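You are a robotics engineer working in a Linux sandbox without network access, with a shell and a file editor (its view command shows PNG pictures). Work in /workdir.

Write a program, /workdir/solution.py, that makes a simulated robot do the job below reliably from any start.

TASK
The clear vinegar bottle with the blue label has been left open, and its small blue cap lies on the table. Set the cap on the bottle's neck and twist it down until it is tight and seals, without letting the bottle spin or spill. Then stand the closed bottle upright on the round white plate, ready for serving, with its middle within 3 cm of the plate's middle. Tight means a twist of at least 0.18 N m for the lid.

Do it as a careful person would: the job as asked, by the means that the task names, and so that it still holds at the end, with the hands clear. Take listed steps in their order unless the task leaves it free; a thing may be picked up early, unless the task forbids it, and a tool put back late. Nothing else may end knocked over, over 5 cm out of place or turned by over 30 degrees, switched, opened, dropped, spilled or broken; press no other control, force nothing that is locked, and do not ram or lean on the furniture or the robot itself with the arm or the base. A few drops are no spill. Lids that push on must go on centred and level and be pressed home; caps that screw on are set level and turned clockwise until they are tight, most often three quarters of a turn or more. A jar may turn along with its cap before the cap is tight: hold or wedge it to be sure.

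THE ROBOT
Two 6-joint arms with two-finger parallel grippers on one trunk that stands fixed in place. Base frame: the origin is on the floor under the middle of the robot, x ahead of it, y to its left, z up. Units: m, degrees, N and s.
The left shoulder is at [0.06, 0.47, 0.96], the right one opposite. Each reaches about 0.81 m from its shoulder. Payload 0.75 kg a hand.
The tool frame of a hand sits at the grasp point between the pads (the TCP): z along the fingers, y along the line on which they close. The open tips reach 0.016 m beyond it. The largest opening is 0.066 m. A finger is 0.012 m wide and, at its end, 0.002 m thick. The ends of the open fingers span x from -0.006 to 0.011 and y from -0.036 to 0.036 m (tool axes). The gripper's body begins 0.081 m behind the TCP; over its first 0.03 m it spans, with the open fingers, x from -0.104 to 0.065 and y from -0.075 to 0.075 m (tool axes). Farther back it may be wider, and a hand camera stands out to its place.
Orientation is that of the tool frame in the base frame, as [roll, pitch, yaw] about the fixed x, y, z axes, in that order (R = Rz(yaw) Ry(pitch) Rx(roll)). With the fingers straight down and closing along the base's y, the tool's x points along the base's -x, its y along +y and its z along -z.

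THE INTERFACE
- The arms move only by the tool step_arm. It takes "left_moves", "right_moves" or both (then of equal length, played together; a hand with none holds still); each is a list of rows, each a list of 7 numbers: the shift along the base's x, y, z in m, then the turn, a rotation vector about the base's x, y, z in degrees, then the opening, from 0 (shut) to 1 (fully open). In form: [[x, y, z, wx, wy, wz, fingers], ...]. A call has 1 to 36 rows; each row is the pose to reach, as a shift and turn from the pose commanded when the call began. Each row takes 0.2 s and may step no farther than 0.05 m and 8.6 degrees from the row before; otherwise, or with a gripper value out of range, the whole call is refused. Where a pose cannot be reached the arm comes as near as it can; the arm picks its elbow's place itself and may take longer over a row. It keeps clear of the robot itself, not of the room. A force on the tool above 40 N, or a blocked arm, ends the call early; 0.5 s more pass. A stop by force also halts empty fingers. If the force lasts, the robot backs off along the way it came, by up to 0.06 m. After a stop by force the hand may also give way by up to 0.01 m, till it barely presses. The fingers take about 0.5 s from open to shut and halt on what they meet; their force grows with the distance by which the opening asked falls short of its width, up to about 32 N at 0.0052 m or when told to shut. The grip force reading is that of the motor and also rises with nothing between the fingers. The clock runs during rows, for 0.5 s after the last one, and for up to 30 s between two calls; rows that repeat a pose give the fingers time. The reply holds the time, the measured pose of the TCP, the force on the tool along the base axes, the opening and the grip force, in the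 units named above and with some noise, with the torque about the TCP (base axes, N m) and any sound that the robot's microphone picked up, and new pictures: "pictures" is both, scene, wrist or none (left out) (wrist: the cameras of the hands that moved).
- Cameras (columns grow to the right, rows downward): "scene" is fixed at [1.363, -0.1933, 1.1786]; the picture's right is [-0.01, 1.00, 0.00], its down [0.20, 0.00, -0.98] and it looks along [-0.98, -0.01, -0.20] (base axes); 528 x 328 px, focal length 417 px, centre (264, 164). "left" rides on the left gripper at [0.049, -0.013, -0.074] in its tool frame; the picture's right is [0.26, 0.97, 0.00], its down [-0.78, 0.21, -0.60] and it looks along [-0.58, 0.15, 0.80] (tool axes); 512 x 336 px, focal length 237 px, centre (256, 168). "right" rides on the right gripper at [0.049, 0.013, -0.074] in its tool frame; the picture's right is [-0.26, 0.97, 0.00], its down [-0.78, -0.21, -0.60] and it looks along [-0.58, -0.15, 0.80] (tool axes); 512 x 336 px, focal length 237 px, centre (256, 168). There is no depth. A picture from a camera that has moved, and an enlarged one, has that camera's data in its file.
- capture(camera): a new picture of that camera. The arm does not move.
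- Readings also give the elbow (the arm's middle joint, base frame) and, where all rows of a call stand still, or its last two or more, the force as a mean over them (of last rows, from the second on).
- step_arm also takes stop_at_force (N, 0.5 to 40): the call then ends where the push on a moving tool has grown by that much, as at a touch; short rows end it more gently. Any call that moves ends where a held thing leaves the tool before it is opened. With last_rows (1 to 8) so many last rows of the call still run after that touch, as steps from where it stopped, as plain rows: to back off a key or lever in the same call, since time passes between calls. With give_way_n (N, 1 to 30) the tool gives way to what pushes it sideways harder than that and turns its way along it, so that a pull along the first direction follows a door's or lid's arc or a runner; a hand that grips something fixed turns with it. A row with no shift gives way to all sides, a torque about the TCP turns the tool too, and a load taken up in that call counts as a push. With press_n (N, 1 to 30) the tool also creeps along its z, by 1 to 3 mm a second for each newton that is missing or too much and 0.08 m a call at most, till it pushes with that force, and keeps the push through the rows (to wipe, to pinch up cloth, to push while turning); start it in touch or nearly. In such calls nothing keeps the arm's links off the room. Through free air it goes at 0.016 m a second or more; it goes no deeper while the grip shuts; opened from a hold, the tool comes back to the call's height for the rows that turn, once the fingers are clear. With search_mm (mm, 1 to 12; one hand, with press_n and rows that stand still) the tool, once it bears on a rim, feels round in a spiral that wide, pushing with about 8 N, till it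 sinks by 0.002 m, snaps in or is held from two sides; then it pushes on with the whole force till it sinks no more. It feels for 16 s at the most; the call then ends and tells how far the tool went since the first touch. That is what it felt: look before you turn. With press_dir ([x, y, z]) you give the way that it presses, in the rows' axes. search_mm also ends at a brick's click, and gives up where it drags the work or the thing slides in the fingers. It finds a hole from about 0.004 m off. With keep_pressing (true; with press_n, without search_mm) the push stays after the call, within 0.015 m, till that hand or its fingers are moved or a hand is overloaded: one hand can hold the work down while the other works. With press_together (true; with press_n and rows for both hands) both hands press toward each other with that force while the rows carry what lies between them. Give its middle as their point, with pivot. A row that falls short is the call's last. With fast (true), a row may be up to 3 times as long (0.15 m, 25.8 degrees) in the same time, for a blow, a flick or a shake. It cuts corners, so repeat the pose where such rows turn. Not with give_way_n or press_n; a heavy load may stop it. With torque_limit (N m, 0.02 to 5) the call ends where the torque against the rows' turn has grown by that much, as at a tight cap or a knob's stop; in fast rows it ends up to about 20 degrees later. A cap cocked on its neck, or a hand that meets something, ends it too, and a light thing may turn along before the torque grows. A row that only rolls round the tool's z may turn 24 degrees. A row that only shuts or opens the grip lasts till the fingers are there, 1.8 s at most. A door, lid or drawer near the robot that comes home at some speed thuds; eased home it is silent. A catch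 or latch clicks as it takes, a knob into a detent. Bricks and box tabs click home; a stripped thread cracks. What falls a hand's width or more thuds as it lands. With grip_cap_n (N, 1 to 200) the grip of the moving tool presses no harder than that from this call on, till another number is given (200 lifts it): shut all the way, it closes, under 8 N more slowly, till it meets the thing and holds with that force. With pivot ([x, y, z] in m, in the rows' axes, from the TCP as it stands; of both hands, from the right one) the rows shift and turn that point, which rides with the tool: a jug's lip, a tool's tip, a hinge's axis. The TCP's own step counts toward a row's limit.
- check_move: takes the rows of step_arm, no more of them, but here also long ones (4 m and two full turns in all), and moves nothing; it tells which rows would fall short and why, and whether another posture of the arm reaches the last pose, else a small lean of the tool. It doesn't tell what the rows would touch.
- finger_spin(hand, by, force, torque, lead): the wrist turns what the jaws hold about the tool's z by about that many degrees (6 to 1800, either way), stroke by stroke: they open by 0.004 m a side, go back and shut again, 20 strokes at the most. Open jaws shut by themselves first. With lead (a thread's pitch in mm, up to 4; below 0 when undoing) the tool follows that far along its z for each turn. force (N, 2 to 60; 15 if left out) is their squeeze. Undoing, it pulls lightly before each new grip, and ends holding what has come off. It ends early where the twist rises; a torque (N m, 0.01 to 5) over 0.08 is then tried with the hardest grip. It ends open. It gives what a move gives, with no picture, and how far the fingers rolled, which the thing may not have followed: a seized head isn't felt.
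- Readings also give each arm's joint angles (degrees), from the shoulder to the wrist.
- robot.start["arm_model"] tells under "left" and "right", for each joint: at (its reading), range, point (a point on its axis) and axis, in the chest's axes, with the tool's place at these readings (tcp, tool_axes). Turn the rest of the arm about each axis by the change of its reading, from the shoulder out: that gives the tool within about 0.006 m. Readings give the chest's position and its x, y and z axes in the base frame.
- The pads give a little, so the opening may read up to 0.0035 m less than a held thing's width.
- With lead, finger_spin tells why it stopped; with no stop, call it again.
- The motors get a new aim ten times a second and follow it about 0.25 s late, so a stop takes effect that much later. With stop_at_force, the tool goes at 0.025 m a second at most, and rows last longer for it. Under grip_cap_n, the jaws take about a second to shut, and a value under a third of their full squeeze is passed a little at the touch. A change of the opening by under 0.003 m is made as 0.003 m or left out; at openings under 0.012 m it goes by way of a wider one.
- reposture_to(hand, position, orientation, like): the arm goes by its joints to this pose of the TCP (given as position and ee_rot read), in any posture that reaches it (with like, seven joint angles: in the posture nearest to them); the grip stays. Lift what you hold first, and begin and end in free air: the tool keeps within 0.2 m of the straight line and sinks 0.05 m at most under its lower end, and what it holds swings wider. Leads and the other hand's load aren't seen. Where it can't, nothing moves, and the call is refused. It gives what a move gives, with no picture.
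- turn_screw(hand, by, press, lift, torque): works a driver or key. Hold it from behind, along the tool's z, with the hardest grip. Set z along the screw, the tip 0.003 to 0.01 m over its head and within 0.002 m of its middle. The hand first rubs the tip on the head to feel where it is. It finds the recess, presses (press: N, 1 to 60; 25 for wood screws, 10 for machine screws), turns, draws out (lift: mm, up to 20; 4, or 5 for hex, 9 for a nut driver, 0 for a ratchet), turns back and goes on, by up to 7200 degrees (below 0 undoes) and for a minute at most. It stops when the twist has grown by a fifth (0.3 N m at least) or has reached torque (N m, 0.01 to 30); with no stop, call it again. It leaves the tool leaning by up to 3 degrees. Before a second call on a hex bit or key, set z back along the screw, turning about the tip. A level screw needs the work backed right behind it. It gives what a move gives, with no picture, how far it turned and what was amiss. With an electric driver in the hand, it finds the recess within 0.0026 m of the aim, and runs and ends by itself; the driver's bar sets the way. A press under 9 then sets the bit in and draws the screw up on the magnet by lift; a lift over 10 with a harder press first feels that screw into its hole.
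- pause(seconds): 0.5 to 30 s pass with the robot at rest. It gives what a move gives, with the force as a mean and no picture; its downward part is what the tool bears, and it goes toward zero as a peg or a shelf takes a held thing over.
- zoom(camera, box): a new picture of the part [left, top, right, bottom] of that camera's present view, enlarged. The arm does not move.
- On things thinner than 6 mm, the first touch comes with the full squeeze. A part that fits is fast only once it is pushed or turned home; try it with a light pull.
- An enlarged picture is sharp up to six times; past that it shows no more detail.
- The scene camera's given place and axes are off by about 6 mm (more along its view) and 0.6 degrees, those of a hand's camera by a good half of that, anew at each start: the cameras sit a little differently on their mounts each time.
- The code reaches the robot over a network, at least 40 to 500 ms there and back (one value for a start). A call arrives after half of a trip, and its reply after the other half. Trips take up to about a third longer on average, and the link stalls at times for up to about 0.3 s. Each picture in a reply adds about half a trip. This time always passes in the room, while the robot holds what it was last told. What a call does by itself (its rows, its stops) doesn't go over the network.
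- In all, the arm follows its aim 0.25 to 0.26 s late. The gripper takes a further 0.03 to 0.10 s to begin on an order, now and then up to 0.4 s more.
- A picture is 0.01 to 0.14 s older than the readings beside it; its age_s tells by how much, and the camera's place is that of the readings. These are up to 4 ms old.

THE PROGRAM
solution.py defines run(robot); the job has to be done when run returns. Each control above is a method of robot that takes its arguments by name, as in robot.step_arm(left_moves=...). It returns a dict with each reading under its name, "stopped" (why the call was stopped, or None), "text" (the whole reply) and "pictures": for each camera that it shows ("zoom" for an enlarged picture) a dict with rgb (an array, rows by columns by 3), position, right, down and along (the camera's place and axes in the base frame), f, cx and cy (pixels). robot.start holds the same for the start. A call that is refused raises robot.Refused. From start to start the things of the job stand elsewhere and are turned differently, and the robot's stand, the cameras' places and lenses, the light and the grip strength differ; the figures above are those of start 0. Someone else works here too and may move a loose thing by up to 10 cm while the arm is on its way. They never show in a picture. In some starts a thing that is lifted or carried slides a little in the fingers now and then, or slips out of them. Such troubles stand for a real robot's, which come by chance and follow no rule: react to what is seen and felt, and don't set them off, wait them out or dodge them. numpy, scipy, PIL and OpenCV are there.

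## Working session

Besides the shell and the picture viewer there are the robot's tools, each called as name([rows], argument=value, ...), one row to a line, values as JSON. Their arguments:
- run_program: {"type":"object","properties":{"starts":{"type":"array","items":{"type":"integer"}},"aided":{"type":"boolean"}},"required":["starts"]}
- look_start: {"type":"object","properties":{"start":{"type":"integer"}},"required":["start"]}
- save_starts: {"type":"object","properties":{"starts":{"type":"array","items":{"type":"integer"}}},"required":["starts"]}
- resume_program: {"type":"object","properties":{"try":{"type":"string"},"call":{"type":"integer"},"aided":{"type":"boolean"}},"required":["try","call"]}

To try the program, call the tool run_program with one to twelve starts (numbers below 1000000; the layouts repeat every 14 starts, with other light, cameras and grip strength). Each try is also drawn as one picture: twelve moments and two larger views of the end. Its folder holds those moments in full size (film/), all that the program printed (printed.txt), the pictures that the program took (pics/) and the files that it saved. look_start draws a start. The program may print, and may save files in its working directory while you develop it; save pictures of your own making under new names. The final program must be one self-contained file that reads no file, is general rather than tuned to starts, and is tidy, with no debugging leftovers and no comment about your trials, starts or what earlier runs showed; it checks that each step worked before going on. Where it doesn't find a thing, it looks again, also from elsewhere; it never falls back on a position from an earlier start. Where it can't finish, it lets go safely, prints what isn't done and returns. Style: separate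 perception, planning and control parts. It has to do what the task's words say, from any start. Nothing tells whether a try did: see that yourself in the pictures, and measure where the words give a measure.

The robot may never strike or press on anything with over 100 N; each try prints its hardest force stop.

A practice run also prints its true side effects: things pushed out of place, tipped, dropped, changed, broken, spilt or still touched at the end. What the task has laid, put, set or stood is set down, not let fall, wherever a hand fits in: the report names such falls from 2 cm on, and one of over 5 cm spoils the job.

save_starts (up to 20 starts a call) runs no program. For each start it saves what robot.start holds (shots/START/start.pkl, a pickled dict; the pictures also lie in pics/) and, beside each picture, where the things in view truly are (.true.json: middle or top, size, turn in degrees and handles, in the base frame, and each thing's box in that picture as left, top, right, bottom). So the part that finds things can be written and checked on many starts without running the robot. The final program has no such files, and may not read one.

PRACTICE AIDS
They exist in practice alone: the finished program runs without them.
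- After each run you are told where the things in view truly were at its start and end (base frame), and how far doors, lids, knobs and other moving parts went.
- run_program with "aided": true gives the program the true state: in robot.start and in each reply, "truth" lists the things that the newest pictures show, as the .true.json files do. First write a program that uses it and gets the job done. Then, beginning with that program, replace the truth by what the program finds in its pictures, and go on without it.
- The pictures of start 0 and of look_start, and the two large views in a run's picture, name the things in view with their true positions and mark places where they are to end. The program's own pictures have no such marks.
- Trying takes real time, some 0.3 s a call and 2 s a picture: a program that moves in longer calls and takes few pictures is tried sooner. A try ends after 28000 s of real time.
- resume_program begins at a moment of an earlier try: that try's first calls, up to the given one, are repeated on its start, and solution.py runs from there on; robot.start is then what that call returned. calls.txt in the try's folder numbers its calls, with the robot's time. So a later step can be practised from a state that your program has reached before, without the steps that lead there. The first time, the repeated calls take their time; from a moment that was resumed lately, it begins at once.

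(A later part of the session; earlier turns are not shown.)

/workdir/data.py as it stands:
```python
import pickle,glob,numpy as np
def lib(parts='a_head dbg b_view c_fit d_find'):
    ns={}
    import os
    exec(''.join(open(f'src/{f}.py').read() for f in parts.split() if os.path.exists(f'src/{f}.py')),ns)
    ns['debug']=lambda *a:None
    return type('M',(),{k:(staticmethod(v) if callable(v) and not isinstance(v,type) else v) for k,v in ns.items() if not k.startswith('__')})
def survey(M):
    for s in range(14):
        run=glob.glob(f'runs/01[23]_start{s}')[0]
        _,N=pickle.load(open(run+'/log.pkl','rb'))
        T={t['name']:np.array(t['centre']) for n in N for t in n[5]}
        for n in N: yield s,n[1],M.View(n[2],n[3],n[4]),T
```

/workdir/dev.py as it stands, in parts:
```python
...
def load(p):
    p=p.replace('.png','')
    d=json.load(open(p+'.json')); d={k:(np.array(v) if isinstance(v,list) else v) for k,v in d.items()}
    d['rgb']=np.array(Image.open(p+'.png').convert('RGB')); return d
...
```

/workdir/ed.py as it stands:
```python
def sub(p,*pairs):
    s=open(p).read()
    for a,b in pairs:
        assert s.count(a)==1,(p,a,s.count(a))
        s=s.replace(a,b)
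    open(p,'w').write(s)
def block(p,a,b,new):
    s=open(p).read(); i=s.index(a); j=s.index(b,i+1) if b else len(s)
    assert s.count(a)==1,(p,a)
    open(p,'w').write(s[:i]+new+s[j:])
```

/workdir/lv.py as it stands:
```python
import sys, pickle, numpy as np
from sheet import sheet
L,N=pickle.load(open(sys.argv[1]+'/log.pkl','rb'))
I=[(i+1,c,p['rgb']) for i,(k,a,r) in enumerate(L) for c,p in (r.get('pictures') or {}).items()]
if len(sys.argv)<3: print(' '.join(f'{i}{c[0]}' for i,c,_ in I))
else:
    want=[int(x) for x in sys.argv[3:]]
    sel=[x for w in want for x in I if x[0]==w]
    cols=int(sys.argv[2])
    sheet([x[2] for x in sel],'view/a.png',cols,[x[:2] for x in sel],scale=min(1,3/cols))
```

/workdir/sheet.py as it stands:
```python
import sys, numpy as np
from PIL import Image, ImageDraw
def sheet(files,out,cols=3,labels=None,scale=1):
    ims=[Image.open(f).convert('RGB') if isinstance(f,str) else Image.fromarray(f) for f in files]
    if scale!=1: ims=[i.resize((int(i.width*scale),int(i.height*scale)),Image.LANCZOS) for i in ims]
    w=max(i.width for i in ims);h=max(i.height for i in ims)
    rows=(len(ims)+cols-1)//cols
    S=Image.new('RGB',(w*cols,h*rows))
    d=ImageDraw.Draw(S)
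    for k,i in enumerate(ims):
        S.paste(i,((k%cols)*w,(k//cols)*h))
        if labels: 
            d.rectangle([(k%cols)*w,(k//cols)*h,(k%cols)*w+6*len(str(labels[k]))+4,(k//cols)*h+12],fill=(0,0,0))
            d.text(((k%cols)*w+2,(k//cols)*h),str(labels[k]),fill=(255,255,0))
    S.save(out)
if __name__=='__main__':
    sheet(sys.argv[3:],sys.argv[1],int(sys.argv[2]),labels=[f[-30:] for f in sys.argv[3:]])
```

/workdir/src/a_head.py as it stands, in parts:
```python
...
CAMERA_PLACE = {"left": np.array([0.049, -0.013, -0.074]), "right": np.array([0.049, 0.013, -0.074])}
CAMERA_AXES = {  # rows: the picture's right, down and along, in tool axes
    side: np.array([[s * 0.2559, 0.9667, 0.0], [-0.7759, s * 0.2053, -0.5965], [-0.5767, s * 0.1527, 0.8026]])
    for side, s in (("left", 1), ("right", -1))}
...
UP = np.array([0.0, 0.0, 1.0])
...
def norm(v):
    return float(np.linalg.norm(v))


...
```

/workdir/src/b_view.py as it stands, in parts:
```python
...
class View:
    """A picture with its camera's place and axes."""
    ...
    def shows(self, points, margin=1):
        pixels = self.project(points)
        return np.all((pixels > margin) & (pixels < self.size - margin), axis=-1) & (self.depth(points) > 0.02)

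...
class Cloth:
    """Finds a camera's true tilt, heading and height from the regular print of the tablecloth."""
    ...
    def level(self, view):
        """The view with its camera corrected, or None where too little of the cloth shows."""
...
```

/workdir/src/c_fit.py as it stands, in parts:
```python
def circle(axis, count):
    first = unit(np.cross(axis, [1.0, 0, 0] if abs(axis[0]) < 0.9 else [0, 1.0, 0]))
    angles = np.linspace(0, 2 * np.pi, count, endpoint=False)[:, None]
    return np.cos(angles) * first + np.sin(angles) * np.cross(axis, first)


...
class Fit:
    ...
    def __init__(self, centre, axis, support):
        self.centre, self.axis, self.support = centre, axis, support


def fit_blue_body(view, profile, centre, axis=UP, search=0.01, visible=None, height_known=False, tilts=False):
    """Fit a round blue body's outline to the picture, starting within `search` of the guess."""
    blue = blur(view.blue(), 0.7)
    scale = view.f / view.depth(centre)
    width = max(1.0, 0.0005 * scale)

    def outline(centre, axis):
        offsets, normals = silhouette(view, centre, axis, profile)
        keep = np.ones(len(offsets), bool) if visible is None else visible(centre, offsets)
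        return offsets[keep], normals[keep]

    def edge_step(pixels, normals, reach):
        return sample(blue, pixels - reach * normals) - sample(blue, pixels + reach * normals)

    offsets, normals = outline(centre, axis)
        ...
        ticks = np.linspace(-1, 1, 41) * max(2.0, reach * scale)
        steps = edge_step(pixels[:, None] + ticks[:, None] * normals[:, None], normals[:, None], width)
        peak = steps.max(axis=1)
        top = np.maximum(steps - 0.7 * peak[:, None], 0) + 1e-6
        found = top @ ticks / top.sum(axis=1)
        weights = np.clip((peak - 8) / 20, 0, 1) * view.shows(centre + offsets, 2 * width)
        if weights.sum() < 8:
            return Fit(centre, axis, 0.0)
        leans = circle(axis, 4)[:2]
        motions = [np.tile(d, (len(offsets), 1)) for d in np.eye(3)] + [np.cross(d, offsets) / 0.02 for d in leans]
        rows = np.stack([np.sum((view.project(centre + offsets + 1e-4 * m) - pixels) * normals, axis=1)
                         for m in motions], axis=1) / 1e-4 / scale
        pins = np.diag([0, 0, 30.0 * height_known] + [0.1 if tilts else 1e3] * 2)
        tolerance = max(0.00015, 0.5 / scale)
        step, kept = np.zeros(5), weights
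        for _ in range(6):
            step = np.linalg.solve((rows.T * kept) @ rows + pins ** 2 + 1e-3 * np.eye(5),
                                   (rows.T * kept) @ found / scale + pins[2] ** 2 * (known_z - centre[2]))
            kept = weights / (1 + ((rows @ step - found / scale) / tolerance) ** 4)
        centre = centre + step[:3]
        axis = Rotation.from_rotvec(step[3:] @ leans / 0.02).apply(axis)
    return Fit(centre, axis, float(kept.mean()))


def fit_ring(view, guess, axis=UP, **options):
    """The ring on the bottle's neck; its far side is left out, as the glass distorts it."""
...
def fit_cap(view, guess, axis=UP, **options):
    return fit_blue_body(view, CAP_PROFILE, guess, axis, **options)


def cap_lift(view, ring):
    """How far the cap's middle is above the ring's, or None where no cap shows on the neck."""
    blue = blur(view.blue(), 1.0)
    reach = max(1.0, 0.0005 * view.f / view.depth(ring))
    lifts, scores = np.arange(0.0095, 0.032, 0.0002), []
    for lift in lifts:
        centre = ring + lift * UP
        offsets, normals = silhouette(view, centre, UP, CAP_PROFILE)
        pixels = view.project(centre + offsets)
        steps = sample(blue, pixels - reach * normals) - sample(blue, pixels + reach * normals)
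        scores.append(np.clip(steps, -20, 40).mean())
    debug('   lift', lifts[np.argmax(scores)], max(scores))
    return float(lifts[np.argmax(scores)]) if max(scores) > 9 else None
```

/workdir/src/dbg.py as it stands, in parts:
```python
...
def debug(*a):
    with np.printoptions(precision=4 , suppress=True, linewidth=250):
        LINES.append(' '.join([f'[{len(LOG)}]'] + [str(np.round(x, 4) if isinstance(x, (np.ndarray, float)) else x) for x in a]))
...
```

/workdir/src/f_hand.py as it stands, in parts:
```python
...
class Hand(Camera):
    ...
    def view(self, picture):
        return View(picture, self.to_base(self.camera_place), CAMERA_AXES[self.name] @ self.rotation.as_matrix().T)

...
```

```bash
cd /workdir && ls -d runs/019*; grep -h -e ALIGN -e ' side ' -e ' lift ' runs/019_start1/debug.txt runs/019_start10/debug.txt | sed -E 's/sid\[[^ ]*//; s/  +/ /g' | cut -c1-170 | head -50
```

```text
runs/019_start1
runs/019_start10
runs/019_start12
runs/019_start4
runs/019_start5
runs/019_start7
[95] side [ 0.3383 -0.1124 0.9658] 0.8398 vin[0.335,-0.11,0.867]t0y128 lid[0.337,-0.109,0.998]t0y120
[95] ALIGN [2.1 0.5 0.3] 0.4251 [0. 0. 0.]
[100] side [ 0.3382 -0.1124 0.9658] 0.8794 vin[0.335,-0.11,0.867]t0y128 lid[0.333,-0.111,0.996]t1y120
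[100] ALIGN [-1.9 -1.6 -1.4] 0.4115 [-0.8 -0.6 0.2]
[103] side [ 0.3382 -0.1123 0.9658] 0.8457 vin[0.335,-0.11,0.867]t0y128 lid[0.334,-0.109,0.997]t0y120
[103] ALIGN [-0.4 0.2 0.1] 0.431 [-0.7 -0.3 0.5]
[106] side [ 0.3394 -0.1117 0.966 ] 0.787 vin[0.335,-0.109,0.867]t1y128 lid[0.337,-0.107,0.983]t11y121
[106] lift 0.0095 9.217303
[163] side [ 0.3404 -0.1095 0.9662] 0.6677 vin[0.336,-0.107,0.867]t1y124 lid[0.337,-0.106,0.978]t1y48
[163] lift 0.0117 27.576952
[115] side [ 0.2922 -0.0921 0.9657] 0.8631 vin[0.289,-0.09,0.867]t0y-110 lid[0.291,-0.09,0.999]t0y127
[115] ALIGN [ 2.5 -1.9 2. ] 0.3239 [0. 0. 0.]
[120] side [ 0.2922 -0.0922 0.9657] 0.868 vin[0.289,-0.09,0.867]t0y-110 lid[0.288,-0.087,0.997]t0y127
[120] ALIGN [-1. 3.2 -0.1] 0.3833 [-1. 2.4 0.3]
[125] side [ 0.2922 -0.0922 0.9657] 0.8692 vin[0.289,-0.09,0.867]t0y-110 lid[0.289,-0.092,0.996]t1y127
[125] ALIGN [ 0.4 -1.1 -1.4] 0.3952 [-0.3 -0.3 0.1]
[128] side [ 0.2932 -0.0918 0.9658] 0.8786 vin[0.289,-0.09,0.867]t0y-110 lid[0.291,-0.089,0.983]t13y127
[128] lift 0.0095 8.703147
[156] side [ 0.2927 -0.0932 0.9657] 0.7766 vin[0.289,-0.09,0.867]t0y-110 lid[0.291,-0.089,0.999]t13y127
[156] ALIGN [0.9 2. 0.8] 0.0402 [0. 0. 0.]
[161] side [ 0.2928 -0.0934 0.9656] 0.794 vin[0.289,-0.09,0.867]t0y-110 lid[0.292,-0.089,0.994]t13y127
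[161] ALIGN [ 2. 0.3 -4.5] 0.0705 [ 0. 0. -2.]
[164] side [ 0.2928 -0.0934 0.9656] 0.7785 vin[0.289,-0.09,0.867]t0y-110 lid[0.292,-0.091,0.996]t13y127
[164] ALIGN [ 2.5 -1.4 -3.2] 0.0738 [ 0. 0. -4.]
[169] side [ 0.2928 -0.0934 0.9657] 0.8039 vin[0.289,-0.09,0.867]t0y-110 lid[0.292,-0.09,0.994]t13y127
[169] ALIGN [ 2. -0. -4.8] 0.0696 [ 0. 0. -6.]
[172] side [ 0.2928 -0.0935 0.9656] 0.7987 vin[0.289,-0.09,0.867]t0y-110 lid[0.292,-0.09,0.992]t13y127
[172] ALIGN [ 2.3 -0.2 -6.9] 0.0667 [ 0. 0. -8.]
[175] side [ 0.2928 -0.0935 0.9656] 0.7972 vin[0.289,-0.09,0.867]t0y-110 lid[0.291,-0.091,0.989]t13y127
[175] ALIGN [-3.4 20.2 -4.3] 0.0398 [ 0. 0. -10.]
[178] side [ 0.2931 -0.0933 0.9656] 0.8244 vin[0.289,-0.09,0.867]t0y-110 lid[0.291,-0.09,0.986]t13y127
[178] ALIGN [ 1.6 0.6 -11. ] 0.0766 [ 0. 0. -12.]
[181] side [ 0.2934 -0.0934 0.9658] 0.8053 vin[0.289,-0.09,0.867]t0y-110 lid[0.291,-0.09,0.985]t13y127
[181] ALIGN [ 1.1 1.2 -11.6] 0.0619 [ 0. 0. -14.]
[209] side [ 0.292 -0.0925 0.9669] 0.7316 vin[0.29,-0.091,0.868]t0y-111 lid[0.291,-0.089,1.003]t13y127
[209] ALIGN [ 9.9 -4.6 3.5] 0.0201 [0. 0. 0.]
[212] side [ 0.2919 -0.0924 0.967 ] 0.7259 vin[0.29,-0.091,0.868]t0y-111 lid[0.291,-0.09,0.998]t13y127
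[212] ALIGN [ 2. -0.7 -2.6] 0.0709 [ 0. 0. -2.]
[216] side [ 0.2917 -0.0926 0.9672] 0.7356 vin[0.29,-0.091,0.868]t0y-111 lid[0.29,-0.09,0.996]t14y127
[216] ALIGN [ 0.7 -0. -5. ] 0.0851 [ 0. 0. -4.]
[219] side [ 0.2918 -0.0923 0.9675] 0.7124 vin[0.29,-0.091,0.869]t0y-111 lid[0.291,-0.09,0.994]t14y127
[219] ALIGN [ 1.9 -0.4 -6.6] 0.062 [ 0. 0. -6.]
[222] side [ 0.2918 -0.0923 0.9676] 0.6945 vin[0.29,-0.091,0.869]t0y-111 lid[0.292,-0.089,0.992]t13y127
[222] ALIGN [ 3.6 0.2 -8.9] 0.0892 [ 0. 0. -8.]
[225] side [ 0.2918 -0.0922 0.9677] 0.7174 vin[0.29,-0.091,0.869]t0y-111 lid[0.29,-0.089,0.99]t13y127
[225] ALIGN [ 1.2 0.9 -9.5] 0.0657 [ 0. 0. -10.]
[228] side [ 0.2919 -0.0921 0.9678] 0.7032 vin[0.29,-0.091,0.869]t0y-111 lid[0.29,-0.09,0.988]t13y127
[228] ALIGN [ 0.7 1.6 -11.7] 0.0705 [ 0. 0. -12.]
[231] side [ 0.2922 -0.092 0.9678] 0.7115 vin[0.29,-0.09,0.869]t0y-111 lid[0.29,-0.09,0.986]t14y127
[231] ALIGN [ 0.5 2. -12.3] 0.0685 [ 0. 0. -14.]
```

```bash
cd /workdir && python3 lv.py runs/019_start10 3 115 125 128 156 175 181 && cp view/a.png view/b.png && python3 lv.py runs/019_start1 3 103 106 163
```

```text
(no output)
```

View /workdir/view/b.png

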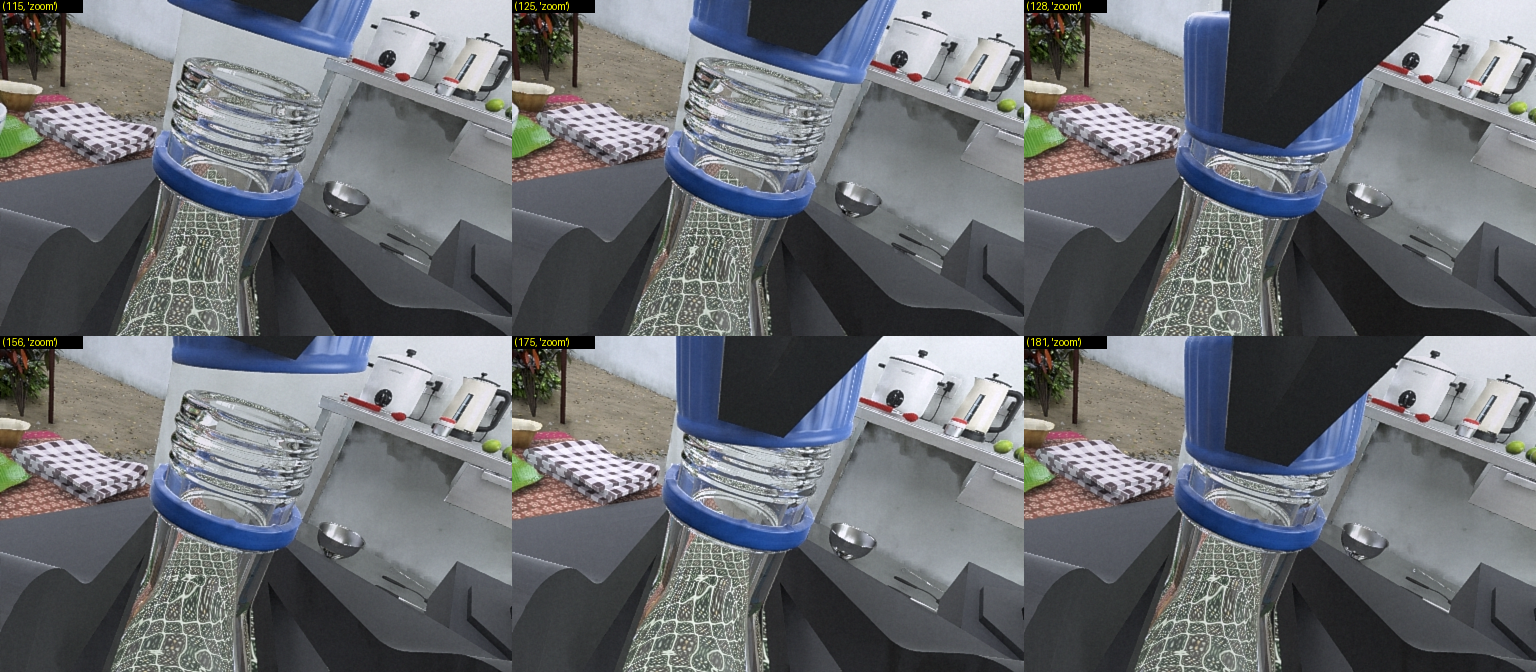

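```bash
cd /workdir && python3 - <<'E'
from ed import *
sub('src/c_fit.py',
('def fit_blue_body(view, profile, centre, axis=UP, search=0.01, visible=None, height_known=False, tilts=False):\n    """Fit a round blue body\'s outline to the picture, starting within `search` of the guess."""',
 'def fit_blue_body(view, profile, centre, axis=UP, search=0.01, visible=None, height_known=False, hinges=()):\n    """Fit a round blue body\'s outline to the picture, starting within `search` of the guess.\n\n    The body may tilt about the axes in `hinges`; visible(centre, offsets) picks the part of the outline to use.\n    """'),
('    width = max(1.0, 0.0005 * scale)\n\n    def outline','    width, hinges = max(1.0, 0.0005 * scale), np.reshape(hinges, (-1, 3))\n\n    def outline'),
('        leans = circle(axis, 4)[:2]\n',''),
('/ 0.02 for d in leans]','/ 0.02 for d in hinges]'),
('[0.1 if tilts else 1e3] * 2)','[0.1] * len(hinges))'),
('step, kept = np.zeros(5), weights','step, kept = np.zeros(len(pins)), weights'),
('1e-3 * np.eye(5)','1e-3 * np.eye(len(pins))'),
('step[3:] @ leans / 0.02','step[3:] @ hinges / 0.02'),
('''def cap_lift(view, ring):''','''def fit_skirt(view, guess, hinge, search):
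    """The cap's lower part as seen from the side; in the fingers, it can tilt about `hinge` alone."""
    def lower_part(centre, offsets):
        return (offsets[:, 2] < 0.004) & view.shows(centre + offsets, 10)

    fits = (fit_cap(view, guess, Rotation.from_rotvec(tilt * hinge, degrees=True).apply(UP), search=search,
                    visible=lower_part, hinges=hinge) for tilt in (0, -7, 7, -14, 14))
    return best_fit(fits, 0.7)


def cap_lift(view, ring):'''),
('''def fit_blue_body(''','''def best_fit(fits, enough):
    """The first fit with enough support, or else the best."""
    tried = []
    for fit in fits:
        tried.append(fit)
        if fit.support >= enough:
            break
    return max(tried, key=lambda fit: fit.support)


def fit_blue_body('''),
('''        self.centre, self.axis, self.support = centre, axis, support
''','''        self.centre, self.axis, self.support = centre, axis, support

    @property
    def lean(self):
        return float(np.degrees(norm(self.axis[:2])))
'''),
('if max(scores) > 9 else None','if max(scores) > 13 else None'))
E
cat > t7.py <<'E'
import pickle,sys,numpy as np,time
from data import lib
from scipy.spatial.transform import Rotation
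M=lib(); C=M.Cloth()
np.set_printoptions(precision=1,suppress=True)
for run in sys.argv[1:]:
    L,N=pickle.load(open(f'runs/{run}/log.pkl','rb'))
    R={};T={}
    for i,(k,a,r) in enumerate(L):
        R.update(r)
        for t in r.get('truth') or []: T[t['name'][:3]]=t
        if k=='zoom' and a['camera']=='left':
            cap=L[i-1][2]['pictures']['left']; v0=M.View(cap); v=C.level(v0)
            if v is None: print('nolevel'); continue
            z=M.View(r['pictures']['zoom'],v.position,v.axes)
            ring=v.position+(np.array([0.0165,0,0.003])-M.CAMERA_PLACE['left'])@M.CAMERA_AXES['left'].T@v.axes
            f=M.fit_ring(z,ring,search=0.006)
            true=np.array(T['lid']['centre'])-np.array(T['vin']['centre'])-[0,0,0.0995]
            hinge=Rotation.from_euler('xyz',R['right_ee_rot'],degrees=True).apply([0,1,0])
            t=time.time(); g=M.fit_skirt(z,f.centre+true+[0.002,-0.002,0.002],hinge,0.008)
            print(run,i+1,'over',(g.centre-f.centre)*1000,'true',true*1000,f'lean {g.lean:.1f} true',T['lid']['tilt'],f'sup {g.support:.2f} ring {f.support:.2f} t{time.time()-t:.1f}')
E
python3 t7.py 019_start1 019_start4 019_start5 018_start0 019_start10 | head -48
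```

```text
nolevel
nolevel
nolevel
nolevel
nolevel
nolevel
nolevel
nolevel
nolevel
nolevel
nolevel
nolevel
nolevel
nolevel
nolevel
nolevel
nolevel
nolevel
nolevel
nolevel
nolevel
nolevel
nolevel
nolevel
nolevel
nolevel
nolevel
nolevel
nolevel
nolevel
nolevel
nolevel
nolevel
nolevel
```

```bash
cd /workdir && grep -h 'look left' runs/019_start10/debug.txt | head -24; python3 lv.py runs/019_start10 2 124 127
```

```text
[3]   look left [ 6.7 -0.2  1.2] [0.     0.     0.2234]
[16]   look left [ 3.3 -0.1 -6.7] [0.     0.     4.8791]
[19]   look left [ 2.3 -0.1 -7.5] [0.     0.     3.4966]
[21]   look left [ 2.3 -0.  -7.5] [0.     0.     2.6114]
[23]   look left [ 2.5  0.  -7.3] [0.     0.     1.5277]
[25]   look left [ 2.8  0.  -7.3] [0.     0.     1.7479]
[27]   look left [ 2.8  0.  -7.2] [0.     0.     1.5561]
[30]   look left None [0.     0.     1.5561]
[42]   look left None [-29.0337 -27.9329   1.5561]
[46]   look left None [-29.0337 -27.9329   1.5561]
[52]   look left None [-29.0337 -27.9329   1.5561]
[81]   look left None [-27.9617 -26.6972   1.5561]
[83]   look left None [-27.9617 -26.6972   1.5561]
[85]   look left None [-27.9617 -26.6972   1.5561]
[90]   look left None [-27.9617 -26.6972   1.5561]
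[93]   look left [ 2.9  0.1 -7.2] [-27.9617 -26.6972   1.0682]
[96]   look left [ 3.1  0.  -7. ] [-27.9617 -26.6972   1.2258]
[99]   look left None [-27.9617 -26.6972   1.2258]
[114]   look left None [-29.0489 -26.086    1.2258]
[119]   look left None [-29.0489 -26.086    1.2258]
[124]   look left None [-29.0489 -26.086    1.2258]
[127]   look left None [-29.0489 -26.086    1.2258]
[131]   look left None [-29.0489 -26.086    1.2258]
[134]   look left [ 3.1  0.  -6.9] [-29.0489 -26.086    1.4322]
```

View /workdir/view/a.png

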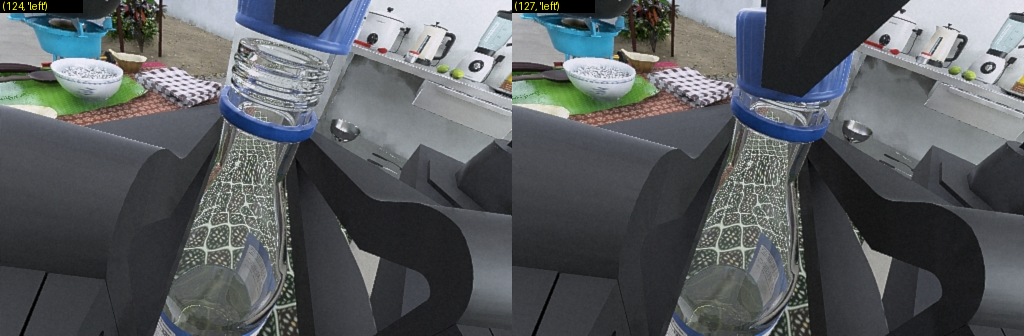

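```bash
cd /workdir && cat > t7.py <<'E'
import pickle,sys,re,numpy as np,time
from data import lib
from scipy.spatial.transform import Rotation
M=lib()
np.set_printoptions(precision=1,suppress=True)
def tilts(run,side):
    out={}
    for l in open(f'runs/{run}/debug.txt'):
        m=re.match(rf'\[(\d+)\]\s+look {side} \[(.*?)\]',l)
        if m: out[int(m[1])]=np.array(m[2].split(),float)
    return out
def view(R,pic,side,tilt):
    sw=Rotation.from_euler('z',R[side+'_joint angles'][0]*SIGN[side],degrees=True)
    rot=sw*Rotation.from_rotvec(tilt,degrees=True)*sw.inv()*Rotation.from_euler('xyz',R[side+'_ee_rot'],degrees=True)
    p=np.array(R[side+'_position'])
    return M.View(pic,p+rot.apply(M.CAMERA_PLACE[side]),M.CAMERA_AXES[side]@rot.as_matrix().T),p,rot
AM=pickle.load(open('shots/0/start.pkl','rb'))['arm_model']
SIGN={s:np.sign(AM[s]['axis'][0][2]) for s in AM}
if __name__=='__main__':
  for run in sys.argv[1:]:
    L,N=pickle.load(open(f'runs/{run}/log.pkl','rb'))
    R={};T={};TL=tilts(run,'left')
    for i,(k,a,r) in enumerate(L):
        R.update(r)
        for t in r.get('truth') or []: T[t['name'][:3]]=t
        if k=='zoom' and a['camera']=='left':
            z,p,rot=view(R,r['pictures']['zoom'],'left',TL[max(n for n in TL if n<=i+1)])
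            f=M.fit_ring(z,p+rot.apply([0.0165,0,0.003]),search=0.006)
            true=np.array(T['lid']['centre'])-np.array(T['vin']['centre'])-[0,0,0.0995]
            hinge=Rotation.from_euler('xyz',R['right_ee_rot'],degrees=True).apply([0,1,0])
            t=time.time(); g=M.fit_skirt(z,f.centre+true+[0.002,-0.002,0.002],hinge,0.008)
            print(run,i+1,'over',(g.centre-f.centre)*1000,'true',true*1000,f'lean {g.lean:.1f} true',T['lid']['tilt'],f'sup {g.support:.2f} ring {f.support:.2f} t{time.time()-t:.1f}')
E
python3 t7.py 019_start1 019_start4 019_start5 018_start0 019_start10 | head -48
```

```text
019_start1 95 over [ 2.1  0.5 31.8] true [ 2.   1.  31.5] lean 0.1 true 0 sup 0.93 ring 0.84 t0.0
019_start1 100 over [-2.  -1.4 30.2] true [-2.  -1.  29.5] lean 0.6 true 1 sup 0.90 ring 0.88 t0.0
019_start1 103 over [-0.3  0.1 31.6] true [-1.   1.  30.5] lean 0.3 true 0 sup 0.93 ring 0.85 t0.0
019_start1 106 over [ 0.6  1.2 17. ] true [ 2.   2.  16.5] lean 10.4 true 11 sup 0.78 ring 0.79 t0.0
019_start1 163 over [-0.2  0.5  7.3] true [ 1.   1.  11.5] lean 1.8 true 1 sup 0.72 ring 0.67 t0.0
019_start4 129 over [-0.4  1.5 32.7] true [ 0.   1.  31.5] lean 0.1 true 0 sup 0.94 ring 0.82 t0.0
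019_start4 132 over [-0.2  0.7 14.7] true [ 1.   1.  14.5] lean 0.3 true 0 sup 0.83 ring 0.84 t0.0
019_start4 156 over [-0.2  0.7  7.4] true [ 0.   0.  11.5] lean 1.3 true 0 sup 0.68 ring 0.67 t0.0
019_start5 142 over [-0.7 -0.  31.4] true [-1.   0.  31.5] lean 0.3 true 1 sup 0.91 ring 0.75 t0.0
019_start5 145 over [-0.1  0.5 14.7] true [ 2.   0.  14.5] lean 0.2 true 1 sup 0.82 ring 0.82 t0.0
019_start5 172 over [-0.1  0.1  6.9] true [ 1.   0.  11.5] lean 0.3 true 1 sup 0.74 ring 0.77 t0.0
018_start0 133 over [-0.5 -1.2 31.1] true [ 0.  -2.  30.5] lean 0.1 true 0 sup 0.93 ring 0.76 t0.0
018_start0 136 over [-0.   0.6 14.6] true [ 2.   0.  14.5] lean 0.7 true 1 sup 0.85 ring 0.79 t0.0
018_start0 163 over [ 0.  -0.1  6.7] true [ 2.   0.  11.5] lean 0.8 true 1 sup 0.72 ring 0.71 t0.0
019_start10 115 over [ 3.  -3.7 33.4] true [ 2.   0.  32.5] lean 0.1 true 0 sup 0.94 ring 0.86 t0.0
019_start10 120 over [-1.   3.3 31.4] true [-1.   3.  30.5] lean 0.0 true 0 sup 0.97 ring 0.86 t0.0
019_start10 125 over [ 0.4 -0.9 30.1] true [ 0.  -2.  29.5] lean 0.4 true 1 sup 0.95 ring 0.86 t0.0
019_start10 128 over [ 0.8  1.4 17.5] true [ 2.   1.  16.5] lean 11.7 true 13 sup 0.80 ring 0.87 t0.0
019_start10 156 over [ 12.  -11.1  31.8] true [ 2.   1.  32.5] lean 11.5 true 13 sup 0.70 ring 0.77 t0.0
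019_start10 161 over [ 2.3  2.  28.6] true [ 3.   1.  27.5] lean 12.9 true 13 sup 0.90 ring 0.78 t0.0
019_start10 164 over [ 2.7  0.7 29.9] true [ 3.  -1.  29.5] lean 13.1 true 13 sup 0.93 ring 0.77 t0.0
019_start10 169 over [ 2.3  1.3 28.3] true [ 3.   0.  27.5] lean 12.7 true 13 sup 0.87 ring 0.79 t0.0
019_start10 172 over [ 2.2  1.2 25.8] true [ 3.   0.  25.5] lean 12.6 true 13 sup 0.91 ring 0.78 t0.0
019_start10 175 over [ 1.8  0.9 23.5] true [ 2.  -1.  22.5] lean 12.9 true 13 sup 0.88 ring 0.78 t0.0
019_start10 178 over [ 1.5  1.2 20.7] true [ 2.   0.  19.5] lean 12.9 true 13 sup 0.87 ring 0.81 t0.0
019_start10 181 over [ 1.3  1.1 19.4] true [ 2.   0.  18.5] lean 12.4 true 13 sup 0.79 ring 0.78 t0.0
019_start10 209 over [ 3.   0.  37.5] true [ 1.   2.  35.5] lean 0.0 true 13 sup 0.00 ring 0.71 t0.0
019_start10 212 over [ 2.3  1.3 30.3] true [ 1.   1.  30.5] lean 12.9 true 13 sup 0.90 ring 0.70 t0.0
019_start10 216 over [ 1.1  1.6 28.4] true [ 0.   1.  28.5] lean 13.3 true 14 sup 0.89 ring 0.71 t0.0
019_start10 219 over [ 1.7  1.5 26. ] true [ 1.   1.  25.5] lean 13.5 true 14 sup 0.89 ring 0.68 t0.0
019_start10 222 over [ 2.9  2.6 24.3] true [ 2.   2.  23.5] lean 12.9 true 13 sup 0.88 ring 0.67 t0.0
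019_start10 225 over [ 1.   2.  22.5] true [ 0.   2.  21.5] lean 12.3 true 13 sup 0.86 ring 0.69 t0.0
019_start10 228 over [ 1.3  1.5 20.2] true [ 0.   1.  19.5] lean 12.5 true 13 sup 0.88 ring 0.67 t0.0
019_start10 231 over [ 1.   1.3 18.3] true [ 0.   0.  17.5] lean 13.2 true 14 sup 0.82 ring 0.68 t0.0
```

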